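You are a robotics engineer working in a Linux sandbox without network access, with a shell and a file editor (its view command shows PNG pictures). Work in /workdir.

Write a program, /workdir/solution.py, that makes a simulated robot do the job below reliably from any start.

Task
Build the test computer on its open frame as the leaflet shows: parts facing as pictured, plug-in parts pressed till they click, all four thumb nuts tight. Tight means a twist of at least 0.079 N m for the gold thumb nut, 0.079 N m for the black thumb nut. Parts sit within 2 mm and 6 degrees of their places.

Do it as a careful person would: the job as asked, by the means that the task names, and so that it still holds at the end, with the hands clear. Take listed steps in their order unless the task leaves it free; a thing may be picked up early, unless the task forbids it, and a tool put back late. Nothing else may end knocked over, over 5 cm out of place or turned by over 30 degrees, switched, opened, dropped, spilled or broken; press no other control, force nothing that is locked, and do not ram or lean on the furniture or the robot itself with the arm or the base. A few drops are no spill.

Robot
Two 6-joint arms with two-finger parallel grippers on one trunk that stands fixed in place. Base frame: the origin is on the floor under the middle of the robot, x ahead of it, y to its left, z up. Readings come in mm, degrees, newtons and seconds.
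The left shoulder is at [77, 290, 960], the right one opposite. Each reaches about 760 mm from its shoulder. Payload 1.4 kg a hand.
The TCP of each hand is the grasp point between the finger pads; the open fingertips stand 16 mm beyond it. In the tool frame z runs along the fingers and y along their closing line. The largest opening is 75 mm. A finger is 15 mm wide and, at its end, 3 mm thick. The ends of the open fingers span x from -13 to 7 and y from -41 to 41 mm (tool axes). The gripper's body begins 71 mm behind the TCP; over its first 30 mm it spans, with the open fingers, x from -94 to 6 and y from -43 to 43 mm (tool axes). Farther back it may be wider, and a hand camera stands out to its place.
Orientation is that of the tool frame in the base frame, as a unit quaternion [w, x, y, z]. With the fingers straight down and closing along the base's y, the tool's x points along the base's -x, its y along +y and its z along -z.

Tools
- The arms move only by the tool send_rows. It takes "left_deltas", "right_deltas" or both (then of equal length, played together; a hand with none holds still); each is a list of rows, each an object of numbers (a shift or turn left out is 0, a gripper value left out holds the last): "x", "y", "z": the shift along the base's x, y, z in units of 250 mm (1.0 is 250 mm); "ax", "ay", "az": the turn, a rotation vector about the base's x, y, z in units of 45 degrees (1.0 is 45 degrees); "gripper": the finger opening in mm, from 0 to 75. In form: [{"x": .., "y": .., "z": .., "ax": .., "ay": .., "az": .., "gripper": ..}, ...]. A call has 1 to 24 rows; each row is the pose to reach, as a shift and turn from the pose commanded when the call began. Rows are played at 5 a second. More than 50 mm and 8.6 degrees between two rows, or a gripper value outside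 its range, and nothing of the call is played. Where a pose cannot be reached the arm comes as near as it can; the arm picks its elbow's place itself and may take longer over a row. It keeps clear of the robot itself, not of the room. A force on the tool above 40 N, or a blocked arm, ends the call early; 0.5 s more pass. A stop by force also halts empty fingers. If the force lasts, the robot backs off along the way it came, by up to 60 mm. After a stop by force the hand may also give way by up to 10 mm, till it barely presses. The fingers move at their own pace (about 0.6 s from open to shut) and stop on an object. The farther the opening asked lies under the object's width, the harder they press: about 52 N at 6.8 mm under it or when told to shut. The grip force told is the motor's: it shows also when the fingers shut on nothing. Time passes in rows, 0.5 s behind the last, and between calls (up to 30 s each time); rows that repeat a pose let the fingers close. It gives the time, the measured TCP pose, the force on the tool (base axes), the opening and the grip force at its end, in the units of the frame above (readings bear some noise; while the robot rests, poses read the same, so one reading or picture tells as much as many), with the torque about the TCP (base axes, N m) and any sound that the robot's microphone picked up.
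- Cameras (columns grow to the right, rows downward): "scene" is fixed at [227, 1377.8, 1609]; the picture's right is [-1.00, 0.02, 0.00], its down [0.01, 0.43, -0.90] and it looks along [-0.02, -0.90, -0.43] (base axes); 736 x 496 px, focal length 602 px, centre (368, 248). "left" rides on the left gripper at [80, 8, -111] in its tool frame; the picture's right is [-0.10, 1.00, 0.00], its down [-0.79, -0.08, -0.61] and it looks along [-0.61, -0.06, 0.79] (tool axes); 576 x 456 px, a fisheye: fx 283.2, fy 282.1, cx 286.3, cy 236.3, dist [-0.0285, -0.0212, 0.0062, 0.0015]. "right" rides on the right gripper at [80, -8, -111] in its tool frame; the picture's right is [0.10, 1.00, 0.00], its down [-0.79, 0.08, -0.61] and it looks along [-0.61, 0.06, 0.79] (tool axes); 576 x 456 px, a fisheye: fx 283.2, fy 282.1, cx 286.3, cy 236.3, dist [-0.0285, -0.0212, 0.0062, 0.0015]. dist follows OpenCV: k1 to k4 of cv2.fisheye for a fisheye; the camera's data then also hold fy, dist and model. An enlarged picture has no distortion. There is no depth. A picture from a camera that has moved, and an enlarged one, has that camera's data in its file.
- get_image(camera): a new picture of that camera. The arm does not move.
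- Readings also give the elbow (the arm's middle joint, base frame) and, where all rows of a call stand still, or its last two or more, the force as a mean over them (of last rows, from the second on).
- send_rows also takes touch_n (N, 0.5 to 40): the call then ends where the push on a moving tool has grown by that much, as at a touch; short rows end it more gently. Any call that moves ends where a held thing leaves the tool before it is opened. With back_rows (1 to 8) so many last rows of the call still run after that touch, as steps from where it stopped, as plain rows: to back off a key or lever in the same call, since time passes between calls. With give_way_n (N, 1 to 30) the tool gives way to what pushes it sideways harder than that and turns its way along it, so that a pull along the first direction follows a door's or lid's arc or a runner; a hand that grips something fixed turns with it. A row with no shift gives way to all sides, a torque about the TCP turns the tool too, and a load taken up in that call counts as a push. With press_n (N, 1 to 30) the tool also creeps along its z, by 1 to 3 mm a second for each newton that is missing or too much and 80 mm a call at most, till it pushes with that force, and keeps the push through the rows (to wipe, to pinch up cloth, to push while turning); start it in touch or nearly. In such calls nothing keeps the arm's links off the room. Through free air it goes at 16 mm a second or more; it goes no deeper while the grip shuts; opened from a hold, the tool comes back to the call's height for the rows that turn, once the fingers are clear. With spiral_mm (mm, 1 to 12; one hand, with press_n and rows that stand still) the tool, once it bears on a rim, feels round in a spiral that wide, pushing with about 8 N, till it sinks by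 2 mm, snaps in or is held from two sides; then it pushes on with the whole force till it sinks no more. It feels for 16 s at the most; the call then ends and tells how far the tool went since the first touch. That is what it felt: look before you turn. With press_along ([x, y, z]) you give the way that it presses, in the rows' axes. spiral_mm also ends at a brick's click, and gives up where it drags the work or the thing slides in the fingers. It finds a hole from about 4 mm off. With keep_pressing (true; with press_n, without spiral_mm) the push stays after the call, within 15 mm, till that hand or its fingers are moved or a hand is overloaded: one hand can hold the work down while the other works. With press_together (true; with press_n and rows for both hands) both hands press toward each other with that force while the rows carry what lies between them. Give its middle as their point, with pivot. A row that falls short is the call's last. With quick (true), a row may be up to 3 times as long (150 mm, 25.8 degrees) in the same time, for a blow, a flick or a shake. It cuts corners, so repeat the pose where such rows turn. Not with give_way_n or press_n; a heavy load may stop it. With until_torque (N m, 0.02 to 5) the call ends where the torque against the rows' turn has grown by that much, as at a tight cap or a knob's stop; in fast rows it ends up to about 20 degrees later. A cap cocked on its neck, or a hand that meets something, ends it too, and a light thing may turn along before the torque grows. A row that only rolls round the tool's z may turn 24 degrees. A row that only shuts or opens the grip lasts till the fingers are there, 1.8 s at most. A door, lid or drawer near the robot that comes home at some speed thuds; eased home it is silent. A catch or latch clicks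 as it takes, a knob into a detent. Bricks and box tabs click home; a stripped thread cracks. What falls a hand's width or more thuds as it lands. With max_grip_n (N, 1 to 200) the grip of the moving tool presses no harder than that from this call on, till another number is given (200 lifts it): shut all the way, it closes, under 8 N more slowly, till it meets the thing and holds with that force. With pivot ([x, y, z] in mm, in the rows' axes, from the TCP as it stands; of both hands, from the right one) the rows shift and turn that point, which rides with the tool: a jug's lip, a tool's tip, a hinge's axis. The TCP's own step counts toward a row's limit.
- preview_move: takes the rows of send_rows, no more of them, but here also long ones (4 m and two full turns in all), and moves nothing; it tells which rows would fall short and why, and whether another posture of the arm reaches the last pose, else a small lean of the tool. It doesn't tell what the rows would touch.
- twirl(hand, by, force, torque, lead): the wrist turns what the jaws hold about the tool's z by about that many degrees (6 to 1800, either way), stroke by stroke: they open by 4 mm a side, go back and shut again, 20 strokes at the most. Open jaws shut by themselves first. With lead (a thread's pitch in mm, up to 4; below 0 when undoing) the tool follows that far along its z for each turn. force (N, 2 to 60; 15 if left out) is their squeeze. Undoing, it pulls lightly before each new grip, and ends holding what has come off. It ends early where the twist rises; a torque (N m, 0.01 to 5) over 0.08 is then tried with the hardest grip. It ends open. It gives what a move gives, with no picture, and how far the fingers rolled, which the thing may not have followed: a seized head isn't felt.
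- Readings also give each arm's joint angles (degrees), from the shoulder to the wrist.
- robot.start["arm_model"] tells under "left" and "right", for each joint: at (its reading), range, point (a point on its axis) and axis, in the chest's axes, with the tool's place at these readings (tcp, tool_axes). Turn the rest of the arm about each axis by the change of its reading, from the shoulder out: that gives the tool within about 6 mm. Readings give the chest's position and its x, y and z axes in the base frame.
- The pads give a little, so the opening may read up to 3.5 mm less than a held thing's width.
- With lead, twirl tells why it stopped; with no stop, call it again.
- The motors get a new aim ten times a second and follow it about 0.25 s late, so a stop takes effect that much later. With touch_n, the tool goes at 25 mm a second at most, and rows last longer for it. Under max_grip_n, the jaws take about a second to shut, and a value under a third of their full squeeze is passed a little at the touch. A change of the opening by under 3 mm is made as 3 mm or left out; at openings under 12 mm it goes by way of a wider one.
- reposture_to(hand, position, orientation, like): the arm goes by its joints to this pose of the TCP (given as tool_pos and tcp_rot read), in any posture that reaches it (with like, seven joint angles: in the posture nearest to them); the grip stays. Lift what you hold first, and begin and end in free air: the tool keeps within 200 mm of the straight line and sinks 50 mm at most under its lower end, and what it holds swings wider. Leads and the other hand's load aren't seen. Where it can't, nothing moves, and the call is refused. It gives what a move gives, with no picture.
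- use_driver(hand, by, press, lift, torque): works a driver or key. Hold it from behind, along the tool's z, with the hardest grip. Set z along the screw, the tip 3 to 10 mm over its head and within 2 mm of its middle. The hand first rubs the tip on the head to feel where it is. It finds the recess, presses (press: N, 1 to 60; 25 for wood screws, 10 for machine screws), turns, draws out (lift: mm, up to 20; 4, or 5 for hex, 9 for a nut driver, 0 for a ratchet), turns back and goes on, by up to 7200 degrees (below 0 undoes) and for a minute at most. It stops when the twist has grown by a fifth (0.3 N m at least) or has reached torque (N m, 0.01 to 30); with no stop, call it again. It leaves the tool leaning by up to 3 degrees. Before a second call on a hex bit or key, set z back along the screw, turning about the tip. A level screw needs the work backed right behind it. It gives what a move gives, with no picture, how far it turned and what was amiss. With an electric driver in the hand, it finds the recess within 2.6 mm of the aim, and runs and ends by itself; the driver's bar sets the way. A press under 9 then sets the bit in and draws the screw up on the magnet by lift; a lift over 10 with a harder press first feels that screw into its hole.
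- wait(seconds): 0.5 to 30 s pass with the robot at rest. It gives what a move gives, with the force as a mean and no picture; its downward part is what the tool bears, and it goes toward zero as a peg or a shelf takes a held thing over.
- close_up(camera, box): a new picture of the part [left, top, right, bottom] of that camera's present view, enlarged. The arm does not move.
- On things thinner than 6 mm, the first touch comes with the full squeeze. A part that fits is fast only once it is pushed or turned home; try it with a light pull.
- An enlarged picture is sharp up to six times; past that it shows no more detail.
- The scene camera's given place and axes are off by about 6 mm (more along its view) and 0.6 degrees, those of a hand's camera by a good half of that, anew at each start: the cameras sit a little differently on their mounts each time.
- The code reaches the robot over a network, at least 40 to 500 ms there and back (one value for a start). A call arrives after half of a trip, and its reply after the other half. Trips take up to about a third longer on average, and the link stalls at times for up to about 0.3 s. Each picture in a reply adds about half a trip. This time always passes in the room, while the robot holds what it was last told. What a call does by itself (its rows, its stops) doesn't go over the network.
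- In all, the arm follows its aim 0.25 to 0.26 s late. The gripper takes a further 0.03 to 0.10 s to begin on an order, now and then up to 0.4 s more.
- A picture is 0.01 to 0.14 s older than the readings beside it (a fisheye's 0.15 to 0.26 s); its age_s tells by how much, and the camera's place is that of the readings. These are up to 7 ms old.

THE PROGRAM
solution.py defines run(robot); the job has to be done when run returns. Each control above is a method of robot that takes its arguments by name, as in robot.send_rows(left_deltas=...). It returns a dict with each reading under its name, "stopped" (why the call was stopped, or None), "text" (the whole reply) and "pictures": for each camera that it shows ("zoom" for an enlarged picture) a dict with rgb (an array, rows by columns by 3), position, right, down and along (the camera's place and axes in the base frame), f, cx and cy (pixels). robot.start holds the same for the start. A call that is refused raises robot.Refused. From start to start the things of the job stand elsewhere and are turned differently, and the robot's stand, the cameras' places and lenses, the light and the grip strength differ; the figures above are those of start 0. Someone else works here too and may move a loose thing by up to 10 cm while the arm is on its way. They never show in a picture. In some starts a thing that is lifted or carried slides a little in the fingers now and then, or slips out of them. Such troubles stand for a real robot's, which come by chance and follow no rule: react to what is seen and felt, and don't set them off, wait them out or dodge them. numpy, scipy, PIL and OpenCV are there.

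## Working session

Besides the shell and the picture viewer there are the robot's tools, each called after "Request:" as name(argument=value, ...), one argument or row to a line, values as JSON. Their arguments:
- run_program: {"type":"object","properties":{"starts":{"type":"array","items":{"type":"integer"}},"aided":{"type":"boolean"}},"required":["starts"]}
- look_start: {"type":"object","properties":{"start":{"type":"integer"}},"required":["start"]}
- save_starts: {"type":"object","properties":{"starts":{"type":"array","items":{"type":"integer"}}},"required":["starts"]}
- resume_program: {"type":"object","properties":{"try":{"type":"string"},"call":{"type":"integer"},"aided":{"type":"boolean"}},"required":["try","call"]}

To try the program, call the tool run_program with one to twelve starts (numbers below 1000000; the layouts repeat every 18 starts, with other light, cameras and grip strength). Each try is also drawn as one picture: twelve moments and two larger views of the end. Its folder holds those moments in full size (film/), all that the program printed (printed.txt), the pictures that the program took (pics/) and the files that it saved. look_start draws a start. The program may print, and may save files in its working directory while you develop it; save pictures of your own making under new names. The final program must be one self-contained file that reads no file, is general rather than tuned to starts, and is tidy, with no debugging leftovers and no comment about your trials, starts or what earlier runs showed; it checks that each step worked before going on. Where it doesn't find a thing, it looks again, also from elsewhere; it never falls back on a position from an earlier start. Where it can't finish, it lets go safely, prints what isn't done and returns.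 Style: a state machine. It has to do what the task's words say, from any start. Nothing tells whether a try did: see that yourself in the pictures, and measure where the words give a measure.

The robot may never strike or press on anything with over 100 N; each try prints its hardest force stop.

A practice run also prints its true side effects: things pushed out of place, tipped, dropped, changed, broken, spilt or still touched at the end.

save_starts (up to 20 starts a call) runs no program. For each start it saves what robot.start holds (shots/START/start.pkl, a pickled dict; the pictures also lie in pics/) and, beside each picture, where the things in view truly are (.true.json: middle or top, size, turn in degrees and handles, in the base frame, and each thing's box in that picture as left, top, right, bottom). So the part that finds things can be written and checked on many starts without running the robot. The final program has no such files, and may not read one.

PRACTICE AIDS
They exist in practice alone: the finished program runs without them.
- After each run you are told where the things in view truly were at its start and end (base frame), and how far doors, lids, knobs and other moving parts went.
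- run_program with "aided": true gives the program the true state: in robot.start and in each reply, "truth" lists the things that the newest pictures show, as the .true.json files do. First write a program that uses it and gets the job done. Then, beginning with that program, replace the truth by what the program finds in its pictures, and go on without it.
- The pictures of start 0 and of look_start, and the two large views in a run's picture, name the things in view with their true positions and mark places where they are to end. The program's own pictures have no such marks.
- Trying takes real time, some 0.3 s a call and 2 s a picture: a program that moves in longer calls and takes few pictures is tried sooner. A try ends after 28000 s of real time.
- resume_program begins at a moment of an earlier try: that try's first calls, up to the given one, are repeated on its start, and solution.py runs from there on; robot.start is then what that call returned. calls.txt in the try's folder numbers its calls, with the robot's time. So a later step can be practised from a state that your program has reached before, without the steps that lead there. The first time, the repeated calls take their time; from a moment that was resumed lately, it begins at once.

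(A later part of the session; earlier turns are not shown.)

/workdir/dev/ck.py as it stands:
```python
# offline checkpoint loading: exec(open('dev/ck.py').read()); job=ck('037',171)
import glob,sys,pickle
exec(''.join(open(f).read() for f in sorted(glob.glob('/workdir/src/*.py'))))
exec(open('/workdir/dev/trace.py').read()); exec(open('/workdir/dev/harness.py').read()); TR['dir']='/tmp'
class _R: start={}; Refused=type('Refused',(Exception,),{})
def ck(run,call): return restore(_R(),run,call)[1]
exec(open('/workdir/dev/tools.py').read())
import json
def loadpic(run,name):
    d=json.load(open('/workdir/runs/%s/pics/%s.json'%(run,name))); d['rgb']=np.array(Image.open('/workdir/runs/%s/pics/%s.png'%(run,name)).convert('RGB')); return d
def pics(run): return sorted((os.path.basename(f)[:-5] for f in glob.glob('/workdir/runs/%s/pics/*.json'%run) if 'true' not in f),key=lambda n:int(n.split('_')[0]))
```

```bash
cd /workdir; wc -l src/*.py; cat /tmp/t5.py; cat /tmp/t2.py
```

```text
   149 src/a_geom.py
    85 src/b_kin.py
   557 src/c_vision.py
   218 src/d_models.py
   116 src/d_parts.py
   182 src/e_world.py
   269 src/f_arm.py
   477 src/g_sight.py
   554 src/h_plan.py
   262 src/h_slide.py
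   795 src/i_skills.py
   303 src/j_job.py
  3967 total
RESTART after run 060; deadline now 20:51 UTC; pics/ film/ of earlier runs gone
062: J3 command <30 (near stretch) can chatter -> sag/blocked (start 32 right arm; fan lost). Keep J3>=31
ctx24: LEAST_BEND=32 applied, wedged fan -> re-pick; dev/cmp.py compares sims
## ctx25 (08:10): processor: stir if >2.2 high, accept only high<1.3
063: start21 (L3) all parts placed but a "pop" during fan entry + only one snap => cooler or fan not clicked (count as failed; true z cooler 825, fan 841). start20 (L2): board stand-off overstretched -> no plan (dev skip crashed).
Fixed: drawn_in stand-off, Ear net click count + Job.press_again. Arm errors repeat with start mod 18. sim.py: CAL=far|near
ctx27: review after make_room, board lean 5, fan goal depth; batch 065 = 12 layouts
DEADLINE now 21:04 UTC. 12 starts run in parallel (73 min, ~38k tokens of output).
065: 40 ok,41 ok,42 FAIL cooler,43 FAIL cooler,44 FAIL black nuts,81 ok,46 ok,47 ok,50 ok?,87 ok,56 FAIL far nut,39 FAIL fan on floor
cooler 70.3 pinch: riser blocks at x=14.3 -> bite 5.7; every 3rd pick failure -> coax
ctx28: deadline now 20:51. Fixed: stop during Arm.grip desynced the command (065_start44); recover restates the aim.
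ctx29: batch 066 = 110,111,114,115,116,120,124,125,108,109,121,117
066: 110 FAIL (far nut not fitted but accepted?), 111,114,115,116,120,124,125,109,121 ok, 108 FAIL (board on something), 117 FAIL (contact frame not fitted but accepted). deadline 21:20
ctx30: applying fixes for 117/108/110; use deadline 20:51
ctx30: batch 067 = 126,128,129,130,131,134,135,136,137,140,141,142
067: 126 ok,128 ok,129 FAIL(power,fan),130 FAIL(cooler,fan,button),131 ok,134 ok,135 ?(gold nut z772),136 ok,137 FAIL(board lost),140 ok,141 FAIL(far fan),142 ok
exec(open('/workdir/dev/ck.py').read())
np.set_printoptions(precision=1,suppress=True,linewidth=150)
job=ck('067_start130',979); m=job.planner.plan(job.thing,job.goal); print(m.action,m.cost)
for run,call in (('067_start141',636),('067_start141',650),('067_start141',663)):
    job=ck(run,call)
    for k in range(3 if call==663 else 1):
        t0=time.time(); job.coax()
        m=job.move; th=job.thing; arm=m.arm
        tool=th.pose@m.grasp; up=np.sign(tool[2,1]); tip=apply(tool,(0.3,m.opening/2*up,TIP))
        print(call,m.action,m.opening,'pitch',180-lean(tool),'tip in fan',apply(inverse(th.pose),tip),'q',arm.reaching(tool),time.time()-t0)
        job.shunned.append((m.arm,m.grasp))
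exec(open('/workdir/dev/ck.py').read())
np.set_printoptions(precision=2,suppress=True,linewidth=170)
job=ck('067_start130',979)
th=job.thing; pl=job.planner; sc=job.scene
print([round(lean(r)) for r in th.kind.stands[0]],[round(lean(r)) for r in th.kind.rests])
grasps=grasps_of(th.kind)
start,rooms=pl.taking_costs(grasps,sc.grounded(th)[None],sc.relief(th),sc.relief())
start=start[0]+grasps.costs
opt=job.goal.options(pl,th,grasps)
ahead={'deliver':opt[1]}
st=pl.detours(th,grasps,start,ahead,[])
spots,standing=st[0][1],st[0][2]
L=np.array([round(lean(s)) for s in spots])
for k in range(len(grasps.frames)):
    print(k,grasps.frames[k][:3,2],grasps.frames[k][:3,0],grasps.frames[k][:3,3],'start',start[0,k],{int(l):round(float(standing[L==l,:,k].min()),1) for l in set(L)},'deliver %.1f'%opt[1][:,:,k].min())
```

```bash
cd /workdir; grep -n "def stands" -A42 src/d_parts.py; grep -n "def detours" -A90 src/h_plan.py
```

```text
44:    def stands(self):
45-        """The poses in which it may be left. A small thing may also be left on its head, or leaning, to fall onto its foot."""
46-        turns, small = [pose(axes=rz(angle)) for angle in range(0, 360, 360 // min(self.repeats, 4))], self.shape.radius < 20
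47-        stands = [rest @ each for rest in self.rests for each in ([pose()] if abs(rest[2, 2]) > 0.99 else turns) if small or rest[2, 2] > -0.9]
48-        leaning = [pose(axes=turn(21.0 * rz(angle)[:, 0])) for angle in range(0, 360, 90) if small]
49-        return stands, [raised(frame, -apply(frame, self.shape.corners)[:, 2].min()) for frame in leaning]
50-
51-    def find_rests(self):
52-        """The poses in which it lies firmly on a level top, upright ones first."""
53-        hull = ConvexHull(self.shape.corners)
54-        rests, seen = [], []
55-        for plane in sorted(hull.equations, key=lambda plane: plane[2]):
56-            down = plane[:3]
57-            key = np.r_[down[2], math.hypot(*down[:2]) * np.exp(1j * self.repeats * math.atan2(down[1], down[0]))]
58-            if any(np.abs(key - other).max() < 0.1 for other in seen):
59-                continue
60-            hinge = np.cross(down, -UP) if abs(down[2]) < 0.9999 else np.array([1.0, 0.0, 0.0])
61-            rest = pose(axes=turn(unit(hinge) * math.degrees(math.acos(np.clip(-down[2], -1, 1)))))
62-            centre, corners = apply(rest, self.centre), apply(rest, self.shape.corners)
63-            floor = corners[:, 2].min()
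64-            foot = cv2.convexHull(corners[corners[:, 2] < floor + 0.1, :2].astype(np.float32))
65-            if cv2.pointPolygonTest(foot, tuple(centre[:2]), True) > 0.09 * (centre[2] - floor):
66-                seen.append(key)
67-                rests.append(shifted(rest, (-centre[0], -centre[1], -floor)))
68-        return rests
69-
70-
71-ALONG_X, ALONG_Y = (1, 0, 0), (0, 1, 0)
72-
73-
74-def square_pinches(width, zs):
75-    return [Pinch((0, 0, sum(zs) / 2), across, width, width, zs[1] - zs[0]) for across in (ALONG_X, ALONG_Y)]
76-
77-
78-def nut_kind(shape, colour):
79-    pinches = [Pinch((0, 0, 6.8), rz(angle)[:, 0], 13.5, 13.5, 13.5, (7.0, 10.0)) for angle in range(0, 180, 15)]
80-    return Kind(shape, colour, 0.1, pinches, 16, bored=True)
81-
82-
83-def catalogue():
84-    spacers = [Pinch((x, y, PLATE_TOP + 5), rz(angle)[:, 0], 8.5, 9, 10, (7.5,)) for x, y in STUDS for angle in (0, 60, 120)]
85-    board = [Pinch((-53.5, 0, 3.5), ry(-lean)[:, 0], 27.3, 50, 7, (6.0 - 0.28 * lean,), ry(-lean)[:, 2], 5.0 * lean) for lean in (0, 3, 5)]
86-    cooler = [Pinch((0, 0, 70.6), ALONG_X, 35.8, 79.8, 70.3), *square_pinches(37, (0, 13)),
386:    def detours(self, thing, grasps, start, ahead, shunned):
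387-        """Adds the costs to the goal by way of the bench and of the other hand."""
388-        kind, relief = thing.kind, self.scene.relief(thing)
389-        taking = grasps.costs + self.penalties(grasps, shunned)
390-        firm, leaning = kind.stands
391-        spots = self.bench_places(kind, relief, firm + leaning)
392-        standing, rooms = self.taking_costs(grasps, spots, relief, relief)
393-        after = np.arange(len(spots)).reshape(-1, len(firm + leaning), 8)
394-        after[:, len(firm):] = after[:, :1]
395-        meetings = self.air_places(kind)
396-        holding = self.air_costs(grasps, meetings, relief) if kind.shape.radius > 25 else np.zeros((0, 2, len(grasps.frames)))
397-        partners = np.zeros(holding.shape, int)
398-        crowded = crowding(grasps) if len(holding) else None
399-        value = ahead["deliver"].min(0, initial=np.inf)
400-        for _ in range(4):
401-            ahead["put_down"] = standing + (standing + taking + value).min((1, 2), keepdims=True)[after.ravel()] + self.REGRASP
402-            ahead["hand_over"] = np.full(holding.shape, np.inf)
403-            for place, side in itertools.product(range(len(holding)), (0, 1)):
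404-                onward = holding[place, 1 - side] + taking[1 - side] + value[1 - side]
405-                givers, takers = np.flatnonzero(np.isfinite(holding[place, side])), np.flatnonzero(np.isfinite(onward))
406-                if len(givers) and len(takers):
407-                    pairs = crowded[np.ix_(givers, takers)] + onward[takers]
408-                    pairs += self.jostling(side, meetings[place] @ grasps.frames[givers], meetings[place] @ grasps.frames[takers])
409-                    ahead["hand_over"][place, side, givers] = holding[place, side, givers] + pairs.min(1) + self.HANDOVER
410-                    partners[place, side, givers] = takers[pairs.argmin(1)]
411-            value = np.min([costs.min(0, initial=np.inf) for costs in ahead.values()], axis=0)
412-            if np.isfinite(start + value).any():
413-                break
414-        return [("put_down", spots, standing, rooms), ("hand_over", meetings, holding, partners)]
415-
416-    def prod(self, thing, place, attempt):
417-        """For pressing on top of a part that stands in a place: the arm, its pose on the part, the opening and the point of touch."""
418-        size, crown = np.ptp(thing.shape.corners, axis=0)[:2], thing.kind.crown
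419-        along, across = np.eye(3)[np.argsort(-size)]
420-        touches, points = [], []
421-        tilts = [np.eye(3), *(turn(axis * angle) for axis in (along, across) for angle in range(-40, 41, 5) if angle)]
422-        for tilt, closing in itertools.product(tilts, (along, -along, across, -across)):
423-            axes = tilt @ np.c_[np.cross(closing, -UP), closing, -UP]
424-            touching = SHUT_TIPS[SHUT_TIPS @ axes[2] < (SHUT_TIPS @ axes[2]).min() + 0.1]
425-            spread = size.max() > 40 and abs(axes[:, 1] @ along) > 0.999
426-            narrowing = (size.min() < 20 < size.max() / 2) * (12.5 - np.ptp(touching @ axes.T @ across))
427-            points.append(crown - 0.45 * narrowing * np.sign(crown @ across) * across)
428-            touches.append((pose(points[-1] - axes @ touching.mean(0), axes), 0.35 * size.max() * spread,
429-                            narrowing * (0.2 + 0.1 * norm(crown[:2]))))
430-        touches, met = Grasps(*zip(*touches)), shifted(place, apply(thing.pose - place, crown))
431-        costs = self.standing_costs(touches, raised(met, 5.0)[None], self.scene.relief(), 3.0)[0][0] + touches.costs
432-        if not np.isfinite(costs).any():
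433-            raise Trouble(f"the top of the {thing.name} is out of reach")
434-        for side, index in np.argwhere(np.isfinite(costs)):
435-            arm, frame = self.arms[side], touches.frames[index]
436-            strength = arm.strength(arm.calibration.exact(place @ frame), apply(inverse(frame), points[index]))
437-            costs[side, index] += max((36.0 + 4 * attempt) / strength - 1.0, 0.0) * 9.0 * (1 + attempt)
438-        side, index = np.unravel_index(costs.argmin(), costs.shape)
439-        return self.arms[side], touches.frames[index], touches.widths[index], points[index]
440-
441-    def vantage(self, arm, thing, point, axis):
442-        """The way to a pose from which an idle hand's camera sees a point of a thing about along an axis, or None."""
443-        holder, mount, lens, relief = self.arms[arm is self.arms[0]], arm.calibration.mount, arm.lens, self.scene.relief()
444-        hands = [hand_axes(yaw, pitch) for yaw in range(-150, 151, 15) for pitch in (-5, 10, 25)]
445-        tools = np.array([pose(point - axes @ apply(mount, (0, 0, far)), axes) for axes in hands for far in (240, 290, 340)])
446-        eyes, points = tools @ mount, GLOVE.at(tools, np.full(len(tools), 75.0))
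447-        costs = self.reach_costs(arm, tools, relief) + np.linalg.norm(eyes[:, :3, 3] - point, axis=1) / 100
448-        costs -= 8 * np.abs(eyes[:, :3, 2] @ axis)
449-        apart = (placed(tools, -WRIST_TO_TCP[None])[:, 0, 1] - apply(holder.tool, -WRIST_TO_TCP)[1]) * arm.chain.mirror
450-        costs[(apart < 115) | (eyes[:, 0, 3] < 230) | ~relief.clear(points, np.full(points.shape[1], 5))] = np.inf
451-        postures = (holder.goal + holder.yielding(holder.goal, -25.0 * UP, np.zeros(3)), holder.goal,
452-                    within_range(holder.calibration.exact(raised(holder.tool, 80.0))))
453-        busy = np.vstack([holder.chain.bones(q) for q in postures])
454-        for k in np.flatnonzero(np.isfinite(costs)):
455-            costs[k] += np.inf if cdist(busy, arm.chain.bones(arm.calibration.roughly(tools[k]))).min() < 122.0 else 0.0
456-        rated = []
457-        for k in np.argsort(costs)[:min(np.isfinite(costs).sum(), 30)]:
458-            if min(hand_shape(75.0).distance(apply(inverse(raised(holder.tool, up)), points[k, ::2])).min() for up in (-25, 25, 75)) > 20:
459-                lens.eye = eyes[k]
460-                rated.append((costs[k] - 8 * self.scene.exposure(lens, thing), k))
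461-        for _, k in sorted(rated)[:3]:
462-            with contextlib.suppress(Trouble):
463-                return self.way(arm, arm.calibration.exact(tools[k]))
464-
465-    # ---- drawing the frame nearer
466-
467-    def berth(self):
468-        """Where the frame is handiest: between the trays, near the bench's edge, toward the left arm."""
469-        bench, frame = self.scene.bench.pose, self.scene.computer.pose
470-        square = rz(wrap(heading(bench) - heading(frame), 90)) @ frame[:3, :3]
471-        reach = np.abs(self.scene.computer.kind.shape.corners @ (bench[:3, :3].T @ square).T).max(0)
472-        x = max(BENCH_X[0] + reach[0] + 6.0, apply(inverse(bench), (430, 0, 0))[0])
473-        right, left = RACK_AT[1] + 120 + reach[1], -104 - reach[1]
474-        return pose(apply(bench, (x, max(left - 18.0, (left + right) / 2), 0)), square)
475-
476-    @staticmethod
```

```bash
cd /workdir; cat src/d_parts.py; sed -n 1,130p src/h_plan.py
```

```text
# --------------------------------------------------------------------- kinds

class Pinch:
    """Two opposite faces for the fingers: their middle, the direction across them, their measures and a cost."""

    def __init__(self, middle, across, width, length, height, bites=(7.0, 13.0, 22.0), up=UP, cost=0.0):
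        self.middle, self.across, self.width, self.cost = np.array(middle, float), np.array(across, float), width, cost
        self.face = np.array([np.cross(up, across), up], float)
        self.size, self.bites = np.array([length, height], float), bites


class Mark:
    """A telling colour of a shape, where it is and about how much of it shows."""

    def __init__(self, shape, colour):
        marked = [solid for solid in shape.solids if np.abs(solid.colour - colour).max() < 25]
        areas = np.array([ConvexHull(solid.corners).area for solid in marked])
        self.colour, self.patch = colour, min(areas.sum() / 4, 1.5 * shape.radius ** 2)
        self.at = marked[areas.argmax()].corners.mean(0) if areas.max() > 0.4 * areas.sum() else shape.middle


class Kind:
    """A sort of thing: its shape, telling colours, weight in newtons, how often it repeats round z and where to press it."""

    def __init__(self, shape, colours, weight, pinches=(), repeats=1, centre=None, rests=None, crown=(0, 0), bored=False):
        self.shape, self.weight, self.pinches, self.repeats, self.bored = shape, weight, pinches, repeats, bored
        self.marks = [Mark(shape, colour) for colour in np.reshape(colours, (-1, 3)).astype(float)]
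        self.centre = shape.middle if centre is None else np.array(centre, float)
        self.rests = rests or self.find_rests()
        above = np.array([(*crown, 150.0)]) + [(x, y, 0) for x in (-3, 0, 3) for y in (-3, 0, 3)]
        self.crown = np.array([*crown, 150 - min(150, *(shape.cast(point, -UP[None])[0][0] for point in above))])

    def skin(self):
        """Points on its outside, for checking that it is carried clear."""
        hull = ConvexHull(self.shape.corners)
        sides = self.shape.corners[np.vstack([hull.simplices[:, :2], hull.simplices[:, 1:], hull.simplices[:, ::2]])]
        points = np.vstack([self.shape.corners[hull.vertices], points_along(sides, 6.0)[0]])
        return points[spaced(points, range(len(points)), 9.0, 400)]

    def stands(self):
        """The poses in which it may be left. A small thing may also be left on its head, or leaning, to fall onto its foot."""
        turns, small = [pose(axes=rz(angle)) for angle in range(0, 360, 360 // min(self.repeats, 4))], self.shape.radius < 20
        stands = [rest @ each for rest in self.rests for each in ([pose()] if abs(rest[2, 2]) > 0.99 else turns) if small or rest[2, 2] > -0.9]
        leaning = [pose(axes=turn(21.0 * rz(angle)[:, 0])) for angle in range(0, 360, 90) if small]
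        return stands, [raised(frame, -apply(frame, self.shape.corners)[:, 2].min()) for frame in leaning]

    def find_rests(self):
        """The poses in which it lies firmly on a level top, upright ones first."""
        hull = ConvexHull(self.shape.corners)
        rests, seen = [], []
        for plane in sorted(hull.equations, key=lambda plane: plane[2]):
            down = plane[:3]
            key = np.r_[down[2], math.hypot(*down[:2]) * np.exp(1j * self.repeats * math.atan2(down[1], down[0]))]
            if any(np.abs(key - other).max() < 0.1 for other in seen):
                continue
            hinge = np.cross(down, -UP) if abs(down[2]) < 0.9999 else np.array([1.0, 0.0, 0.0])
            rest = pose(axes=turn(unit(hinge) * math.degrees(math.acos(np.clip(-down[2], -1, 1)))))
            centre, corners = apply(rest, self.centre), apply(rest, self.shape.corners)
            floor = corners[:, 2].min()
            foot = cv2.convexHull(corners[corners[:, 2] < floor + 0.1, :2].astype(np.float32))
            if cv2.pointPolygonTest(foot, tuple(centre[:2]), True) > 0.09 * (centre[2] - floor):
                seen.append(key)
                rests.append(shifted(rest, (-centre[0], -centre[1], -floor)))
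        return rests


ALONG_X, ALONG_Y = (1, 0, 0), (0, 1, 0)


def square_pinches(width, zs):
    return [Pinch((0, 0, sum(zs) / 2), across, width, width, zs[1] - zs[0]) for across in (ALONG_X, ALONG_Y)]


def nut_kind(shape, colour):
    pinches = [Pinch((0, 0, 6.8), rz(angle)[:, 0], 13.5, 13.5, 13.5, (7.0, 10.0)) for angle in range(0, 180, 15)]
    return Kind(shape, colour, 0.1, pinches, 16, bored=True)


def catalogue():
    spacers = [Pinch((x, y, PLATE_TOP + 5), rz(angle)[:, 0], 8.5, 9, 10, (7.5,)) for x, y in STUDS for angle in (0, 60, 120)]
    board = [Pinch((-53.5, 0, 3.5), ry(-lean)[:, 0], 27.3, 50, 7, (6.0 - 0.28 * lean,), ry(-lean)[:, 2], 5.0 * lean) for lean in (0, 3, 5)]
    cooler = [Pinch((0, 0, 70.6), ALONG_X, 35.8, 79.8, 70.3), *square_pinches(37, (0, 13)),
              *(Pinch((0, y, 70.6), UP, 70.3, 50, 35.8, (5.7,), ALONG_X, 2.0) for y in (-6, 0, 6)),
              *(Pinch((x, side * 41.8, 39), ALONG_Y, 3, 26, 14, (10.0, 12.0)) for x in (-28, -30, -32) for side in (1, -1))]
    card = [Pinch((-11, 7.5, 41), ALONG_Y, 16.7, 109, 50), Pinch((-11, 8.3, 41.1), UP, 49.8, 50, 15, (11.0,), ALONG_Y),
            Pinch((0, 0, 34), UP, 68, 50, 3.4, (6.2,), ALONG_Y)]
    processor = [*(Pinch((0, 0, 2.3), across, 40, 26, 4.7, (4.0,)) for across in (ALONG_X, ALONG_Y)),
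                 Pinch((0, 0, 2.35), UP, 4.7, 37, 37, (11.0,), ALONG_X)]
    contact_frame = [Pinch((0, 0, 3.5), ALONG_X, 54, 50, 7, (6.0, 8.0)),
                     *(Pinch((side * 18, 0, 3.5), ALONG_Y, 54, 18, 7, (6.0, 8.0), cost=2.0) for side in (1, -1)),
                     *(Pinch((0, side * 45, 3.5), ALONG_X, 18, 12, 7, (6.0, 8.0)) for side in (1, -1)),
                     *(Pinch((side * 23, 0, 3.5), UP, 7, 50, 8, (9.0,), ALONG_X) for side in (1, -1))]
    return {
        "frame": Kind(frame_model(), PLATE, 24.0, spacers),
        "mainboard": Kind(board_model(), GREEN, 3.4, board, centre=(15, 0, 5)),
        "gold nut": nut_kind(nut_model(GOLD, GOLD), GOLD),
        "black nut": nut_kind(nut_model((27, 29, 30), (46, 48, 48)), BLACK),
        "processor": Kind(processor_model(), (SILVER, GREEN, SCARLET), 0.3, processor),
        "contact frame": Kind(contact_frame_model(), RED, 0.3, contact_frame, 2),
        "heat sink": Kind(heat_sink_model(), (34, 57, 96), 0.1, square_pinches(20, (0, 17.9)), 4, (0, 0, 7)),
        "power module": Kind(power_model(), ((175, 148, 50), GREY), 0.3, [Pinch((-8, 0.2, 24), ALONG_Y, 8.1, 30, 25),
                                                                          Pinch((0, 0, 5.5), ALONG_X, 50, 8, 11, (6.5,))]),
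        "memory": Kind(memory_model(), (94, 72, 140), 0.3, [Pinch((0, 0, 20), ALONG_X, 7, 129, 24),
                                                            Pinch((0, 0, 16.4), UP, 32.8, 50, 6.8, (5.8,), ALONG_X)]),
        "cooler": Kind(cooler_model(), (COPPER, BLACK), 2.5, cooler, centre=(-3, 0, 52)),
        "fan": Kind(fan_model(), (46, 48, 48), 0.8, [Pinch((0, 0, 0), ALONG_X, 25, 80, 80)],
                    rests=[*(pose((0, 0, 40), rx(roll)) for roll in (0, 90, -90, 180)), *(pose((0, 0, 12.5), ry(tilt)) for tilt in (90, -90))]),
        "button": Kind(button_model(), BLACK, 0.1, square_pinches(16, (0.8, 17.1)), 4),
        "drive": Kind(drive_model(), (70, 126, 130), 0.6, [Pinch((0, 0, 50), ALONG_Y, 7, 70, 100),
                                                           Pinch((0, 0, 40), ALONG_X, 70, 7, 50, (6.0,))]),
        "card": Kind(card_model(), ((128, 60, 62), BLACK), 1.5, card, crown=(0, 9.5)),
    }


# ------------------------------------------------------------------ clearance

def sheet(corners, step):
    """Points spread over a quadrilateral."""
    a, b, c, d = np.array(corners, float)
    rows = np.linspace(0, 1, math.ceil(max(norm(d - a), norm(c - b)) / step) + 1)
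    ends = [(a + share * (d - a), b + share * (c - b)) for share in rows]
    return np.vstack([np.linspace(first, last, math.ceil(norm(last - first) / step) + 1) for first, last in ends])


def skin(solid, step):
    """Points spread over the sides of a solid."""
    under, over = np.split(solid.corners, 2)
    sides = [(under[k - 1], under[k], over[k], over[k - 1]) for k in range(len(under))]
    points = np.vstack([sheet(side, step) for side in sides + ([under, over] if len(under) == 4 else [])])
    return points[spaced(points, range(len(points)), step / 2, len(points))]


class Glove:
    """Points on a shut hand, with the way each moves as it opens and the extra margin that it needs."""

    def __init__(self):
        groups = []
        for side in (1, -1):
            for k, (first, second) in enumerate(zip(FINGER_LEVELS, FINGER_LEVELS[1:])):
                for face in (2, 3):
                    corners = [(x, side * ring[face], ring[0]) for ring, xs in ((first, (first[1], 6.6)), (second, (6.6, second[1])))
                               for x in xs]
                    groups.append((sheet(corners, 5.0 + 5 * k), side, k * (face - 2)))
            groups.append((sheet([(x, side * 25, z) for x, z in ((-94, -52), (7, -52), (7, -66), (-94, -66))], 14), side, 2))
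        groups += [(skin(solid, 20.0), 0, 3) for solid in hand_body()]
        self.points = np.vstack([points for points, _, _ in groups])
        self.sides = np.concatenate([np.full(len(points), side) for points, side, _ in groups])
        self.extras = np.concatenate([np.full(len(points), extra) for points, _, extra in groups])
        self.few = np.unique(np.r_[ConvexHull(self.points + np.outer(self.sides, (0, 15, 0))).vertices])
        self.basis = np.c_[self.points, np.ones(len(self.points)), self.sides / 2].T.astype(np.float32)

    def at(self, tools, openings, chosen=slice(None)):
        frames = np.concatenate([tools[:, :3], tools[:, :3, 1:2] * openings[:, None, None]], 2, dtype=np.float32)
        basis = self.basis[:, chosen]
        return (frames.reshape(-1, 5) @ basis).reshape(len(tools), 3, basis.shape[1]).swapaxes(1, 2)


GLOVE = Glove()


class Relief:
    """The heights of a scene on a millimetre grid, widened by growing margins."""

    CORNER, SIZE = np.array([150, -750]), np.array([850, 1500])
    WIDER, HIGHER = (1, 3, 5, 8, 12, 17), np.array([0.6, 1.0, 1.2, 4.0, 8.0, 12.0])
    GAPS = np.array([2.7, 4.7, 6.7])

    def __init__(self, things, base=None):
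        self.plain = np.full(self.SIZE, BENCH_TOP - 200, np.float32) if base is None else base.plain.copy()
        for shape, frame in things:
            for solid in shape.solids:
                self.stamp(solid, frame)

    def maps(self):
        maps, heights = [], self.plain
        for step in range(1, self.WIDER[-1] + 1):
            heights = cv2.dilate(heights, cv2.getStructuringElement(cv2.MORPH_RECT if step % 2 else cv2.MORPH_CROSS, (3, 3)))
            if step in self.WIDER:
                maps.append(heights + np.float32(self.HIGHER[len(maps)]))
        return np.stack(maps)

    def stamp(self, solid, frame):
        corners = apply(frame, solid.corners)[:, :2] - self.CORNER
        low, high = (np.clip(limit, 0, self.SIZE).astype(int) for limit in (corners.min(0), corners.max(0) + 2))
        normals = solid.normals @ frame[:3, :3].T
        offsets = solid.offsets + normals @ frame[:3, 3] + 0.5 * np.hypot(normals[:, 0], normals[:, 1])
        x, y = (np.arange(a, b) + corner for a, b, corner in zip(low, high, self.CORNER))
        rise = np.where(np.abs(normals[:, 2]) < 1e-5, 1e-5, normals[:, 2])
        bounds = (offsets - np.multiply.outer(x, normals[:, 0])[:, None] - np.multiply.outer(y, normals[:, 1])) / rise
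        top, bottom = bounds[..., rise > 0].min(-1), bounds[..., rise < 0].max(-1)
        patch = self.plain[low[0]:high[0], low[1]:high[1]]
        np.maximum(patch, np.where(top >= bottom, top, -np.inf), out=patch)

    @classmethod
    def cells(cls, points):
        x, y = (np.clip(points[..., k] + float(0.5 - cls.CORNER[k]), 0, float(cls.SIZE[k] - 1)).astype(np.int32) for k in (0, 1))
        return x * int(cls.SIZE[1]) + y

    def spaces(self, low, high):
        """For each cell, the distance to the nearest one whose height over the bench lies outside a range."""
        inside = (self.plain > BENCH_TOP + low) & (self.plain < BENCH_TOP + high)
        return cv2.distanceTransform(inside.astype(np.uint8), cv2.DIST_L2, 5)

    def heights(self, points):
        return self.plain.take(self.cells(points))

    def lowered(self, kind, frames, ray):
        """Poses moved along a ray until they touch the ground."""
        frames, points = frames.copy(), placed(frames, kind.skin)
        for way in (ray / ray[2], ray / ray[2], UP):
            shifts = np.outer((self.heights(points) - points[..., 2]).max(1), way)
            frames[:, :3, 3] += shifts
            points += shifts[:, None]
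        return frames

    def clear(self, points, margins):
        layers = np.minimum(margins, len(self.WIDER) - 1).astype(np.int32) * self.plain.size
        return (points[..., 2] >= self.maps.take(self.cells(points) + layers)).all(-1)

    def under(self, motors):
        """Whether it stays below the wrist's housings."""
        points = motors[..., None, :] + np.array([(16, 0, -23), (-16, 0, -23), (0, 16, -23), (0, -16, -23)])
        return (points[..., 2] >= self.maps[-1].take(self.cells(points))).all((-1, -2))

    def room(self, tools, widths, grades=3):
        """For each hand pose, the widest of the finger gaps that is clear from above; -1 for none."""
        room, left = np.full(len(tools), -1), np.arange(len(tools))
        for grade, finger_gap in enumerate(self.GAPS[:grades]):
            for chosen in (GLOVE.few, slice(None)):
                fits = [self.clear(GLOVE.at(tools[part], np.minimum(widths[part] + 2 * finger_gap, 75), chosen),
                                   GLOVE.extras[chosen] + grade) for part in np.array_split(left, len(left) // 300 + 1)]
                left = left[np.concatenate(fits)]
            room[left] = grade
        return room


# --------------------------------------------------------------------- grasps

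STAND_OFF = 55.0
```

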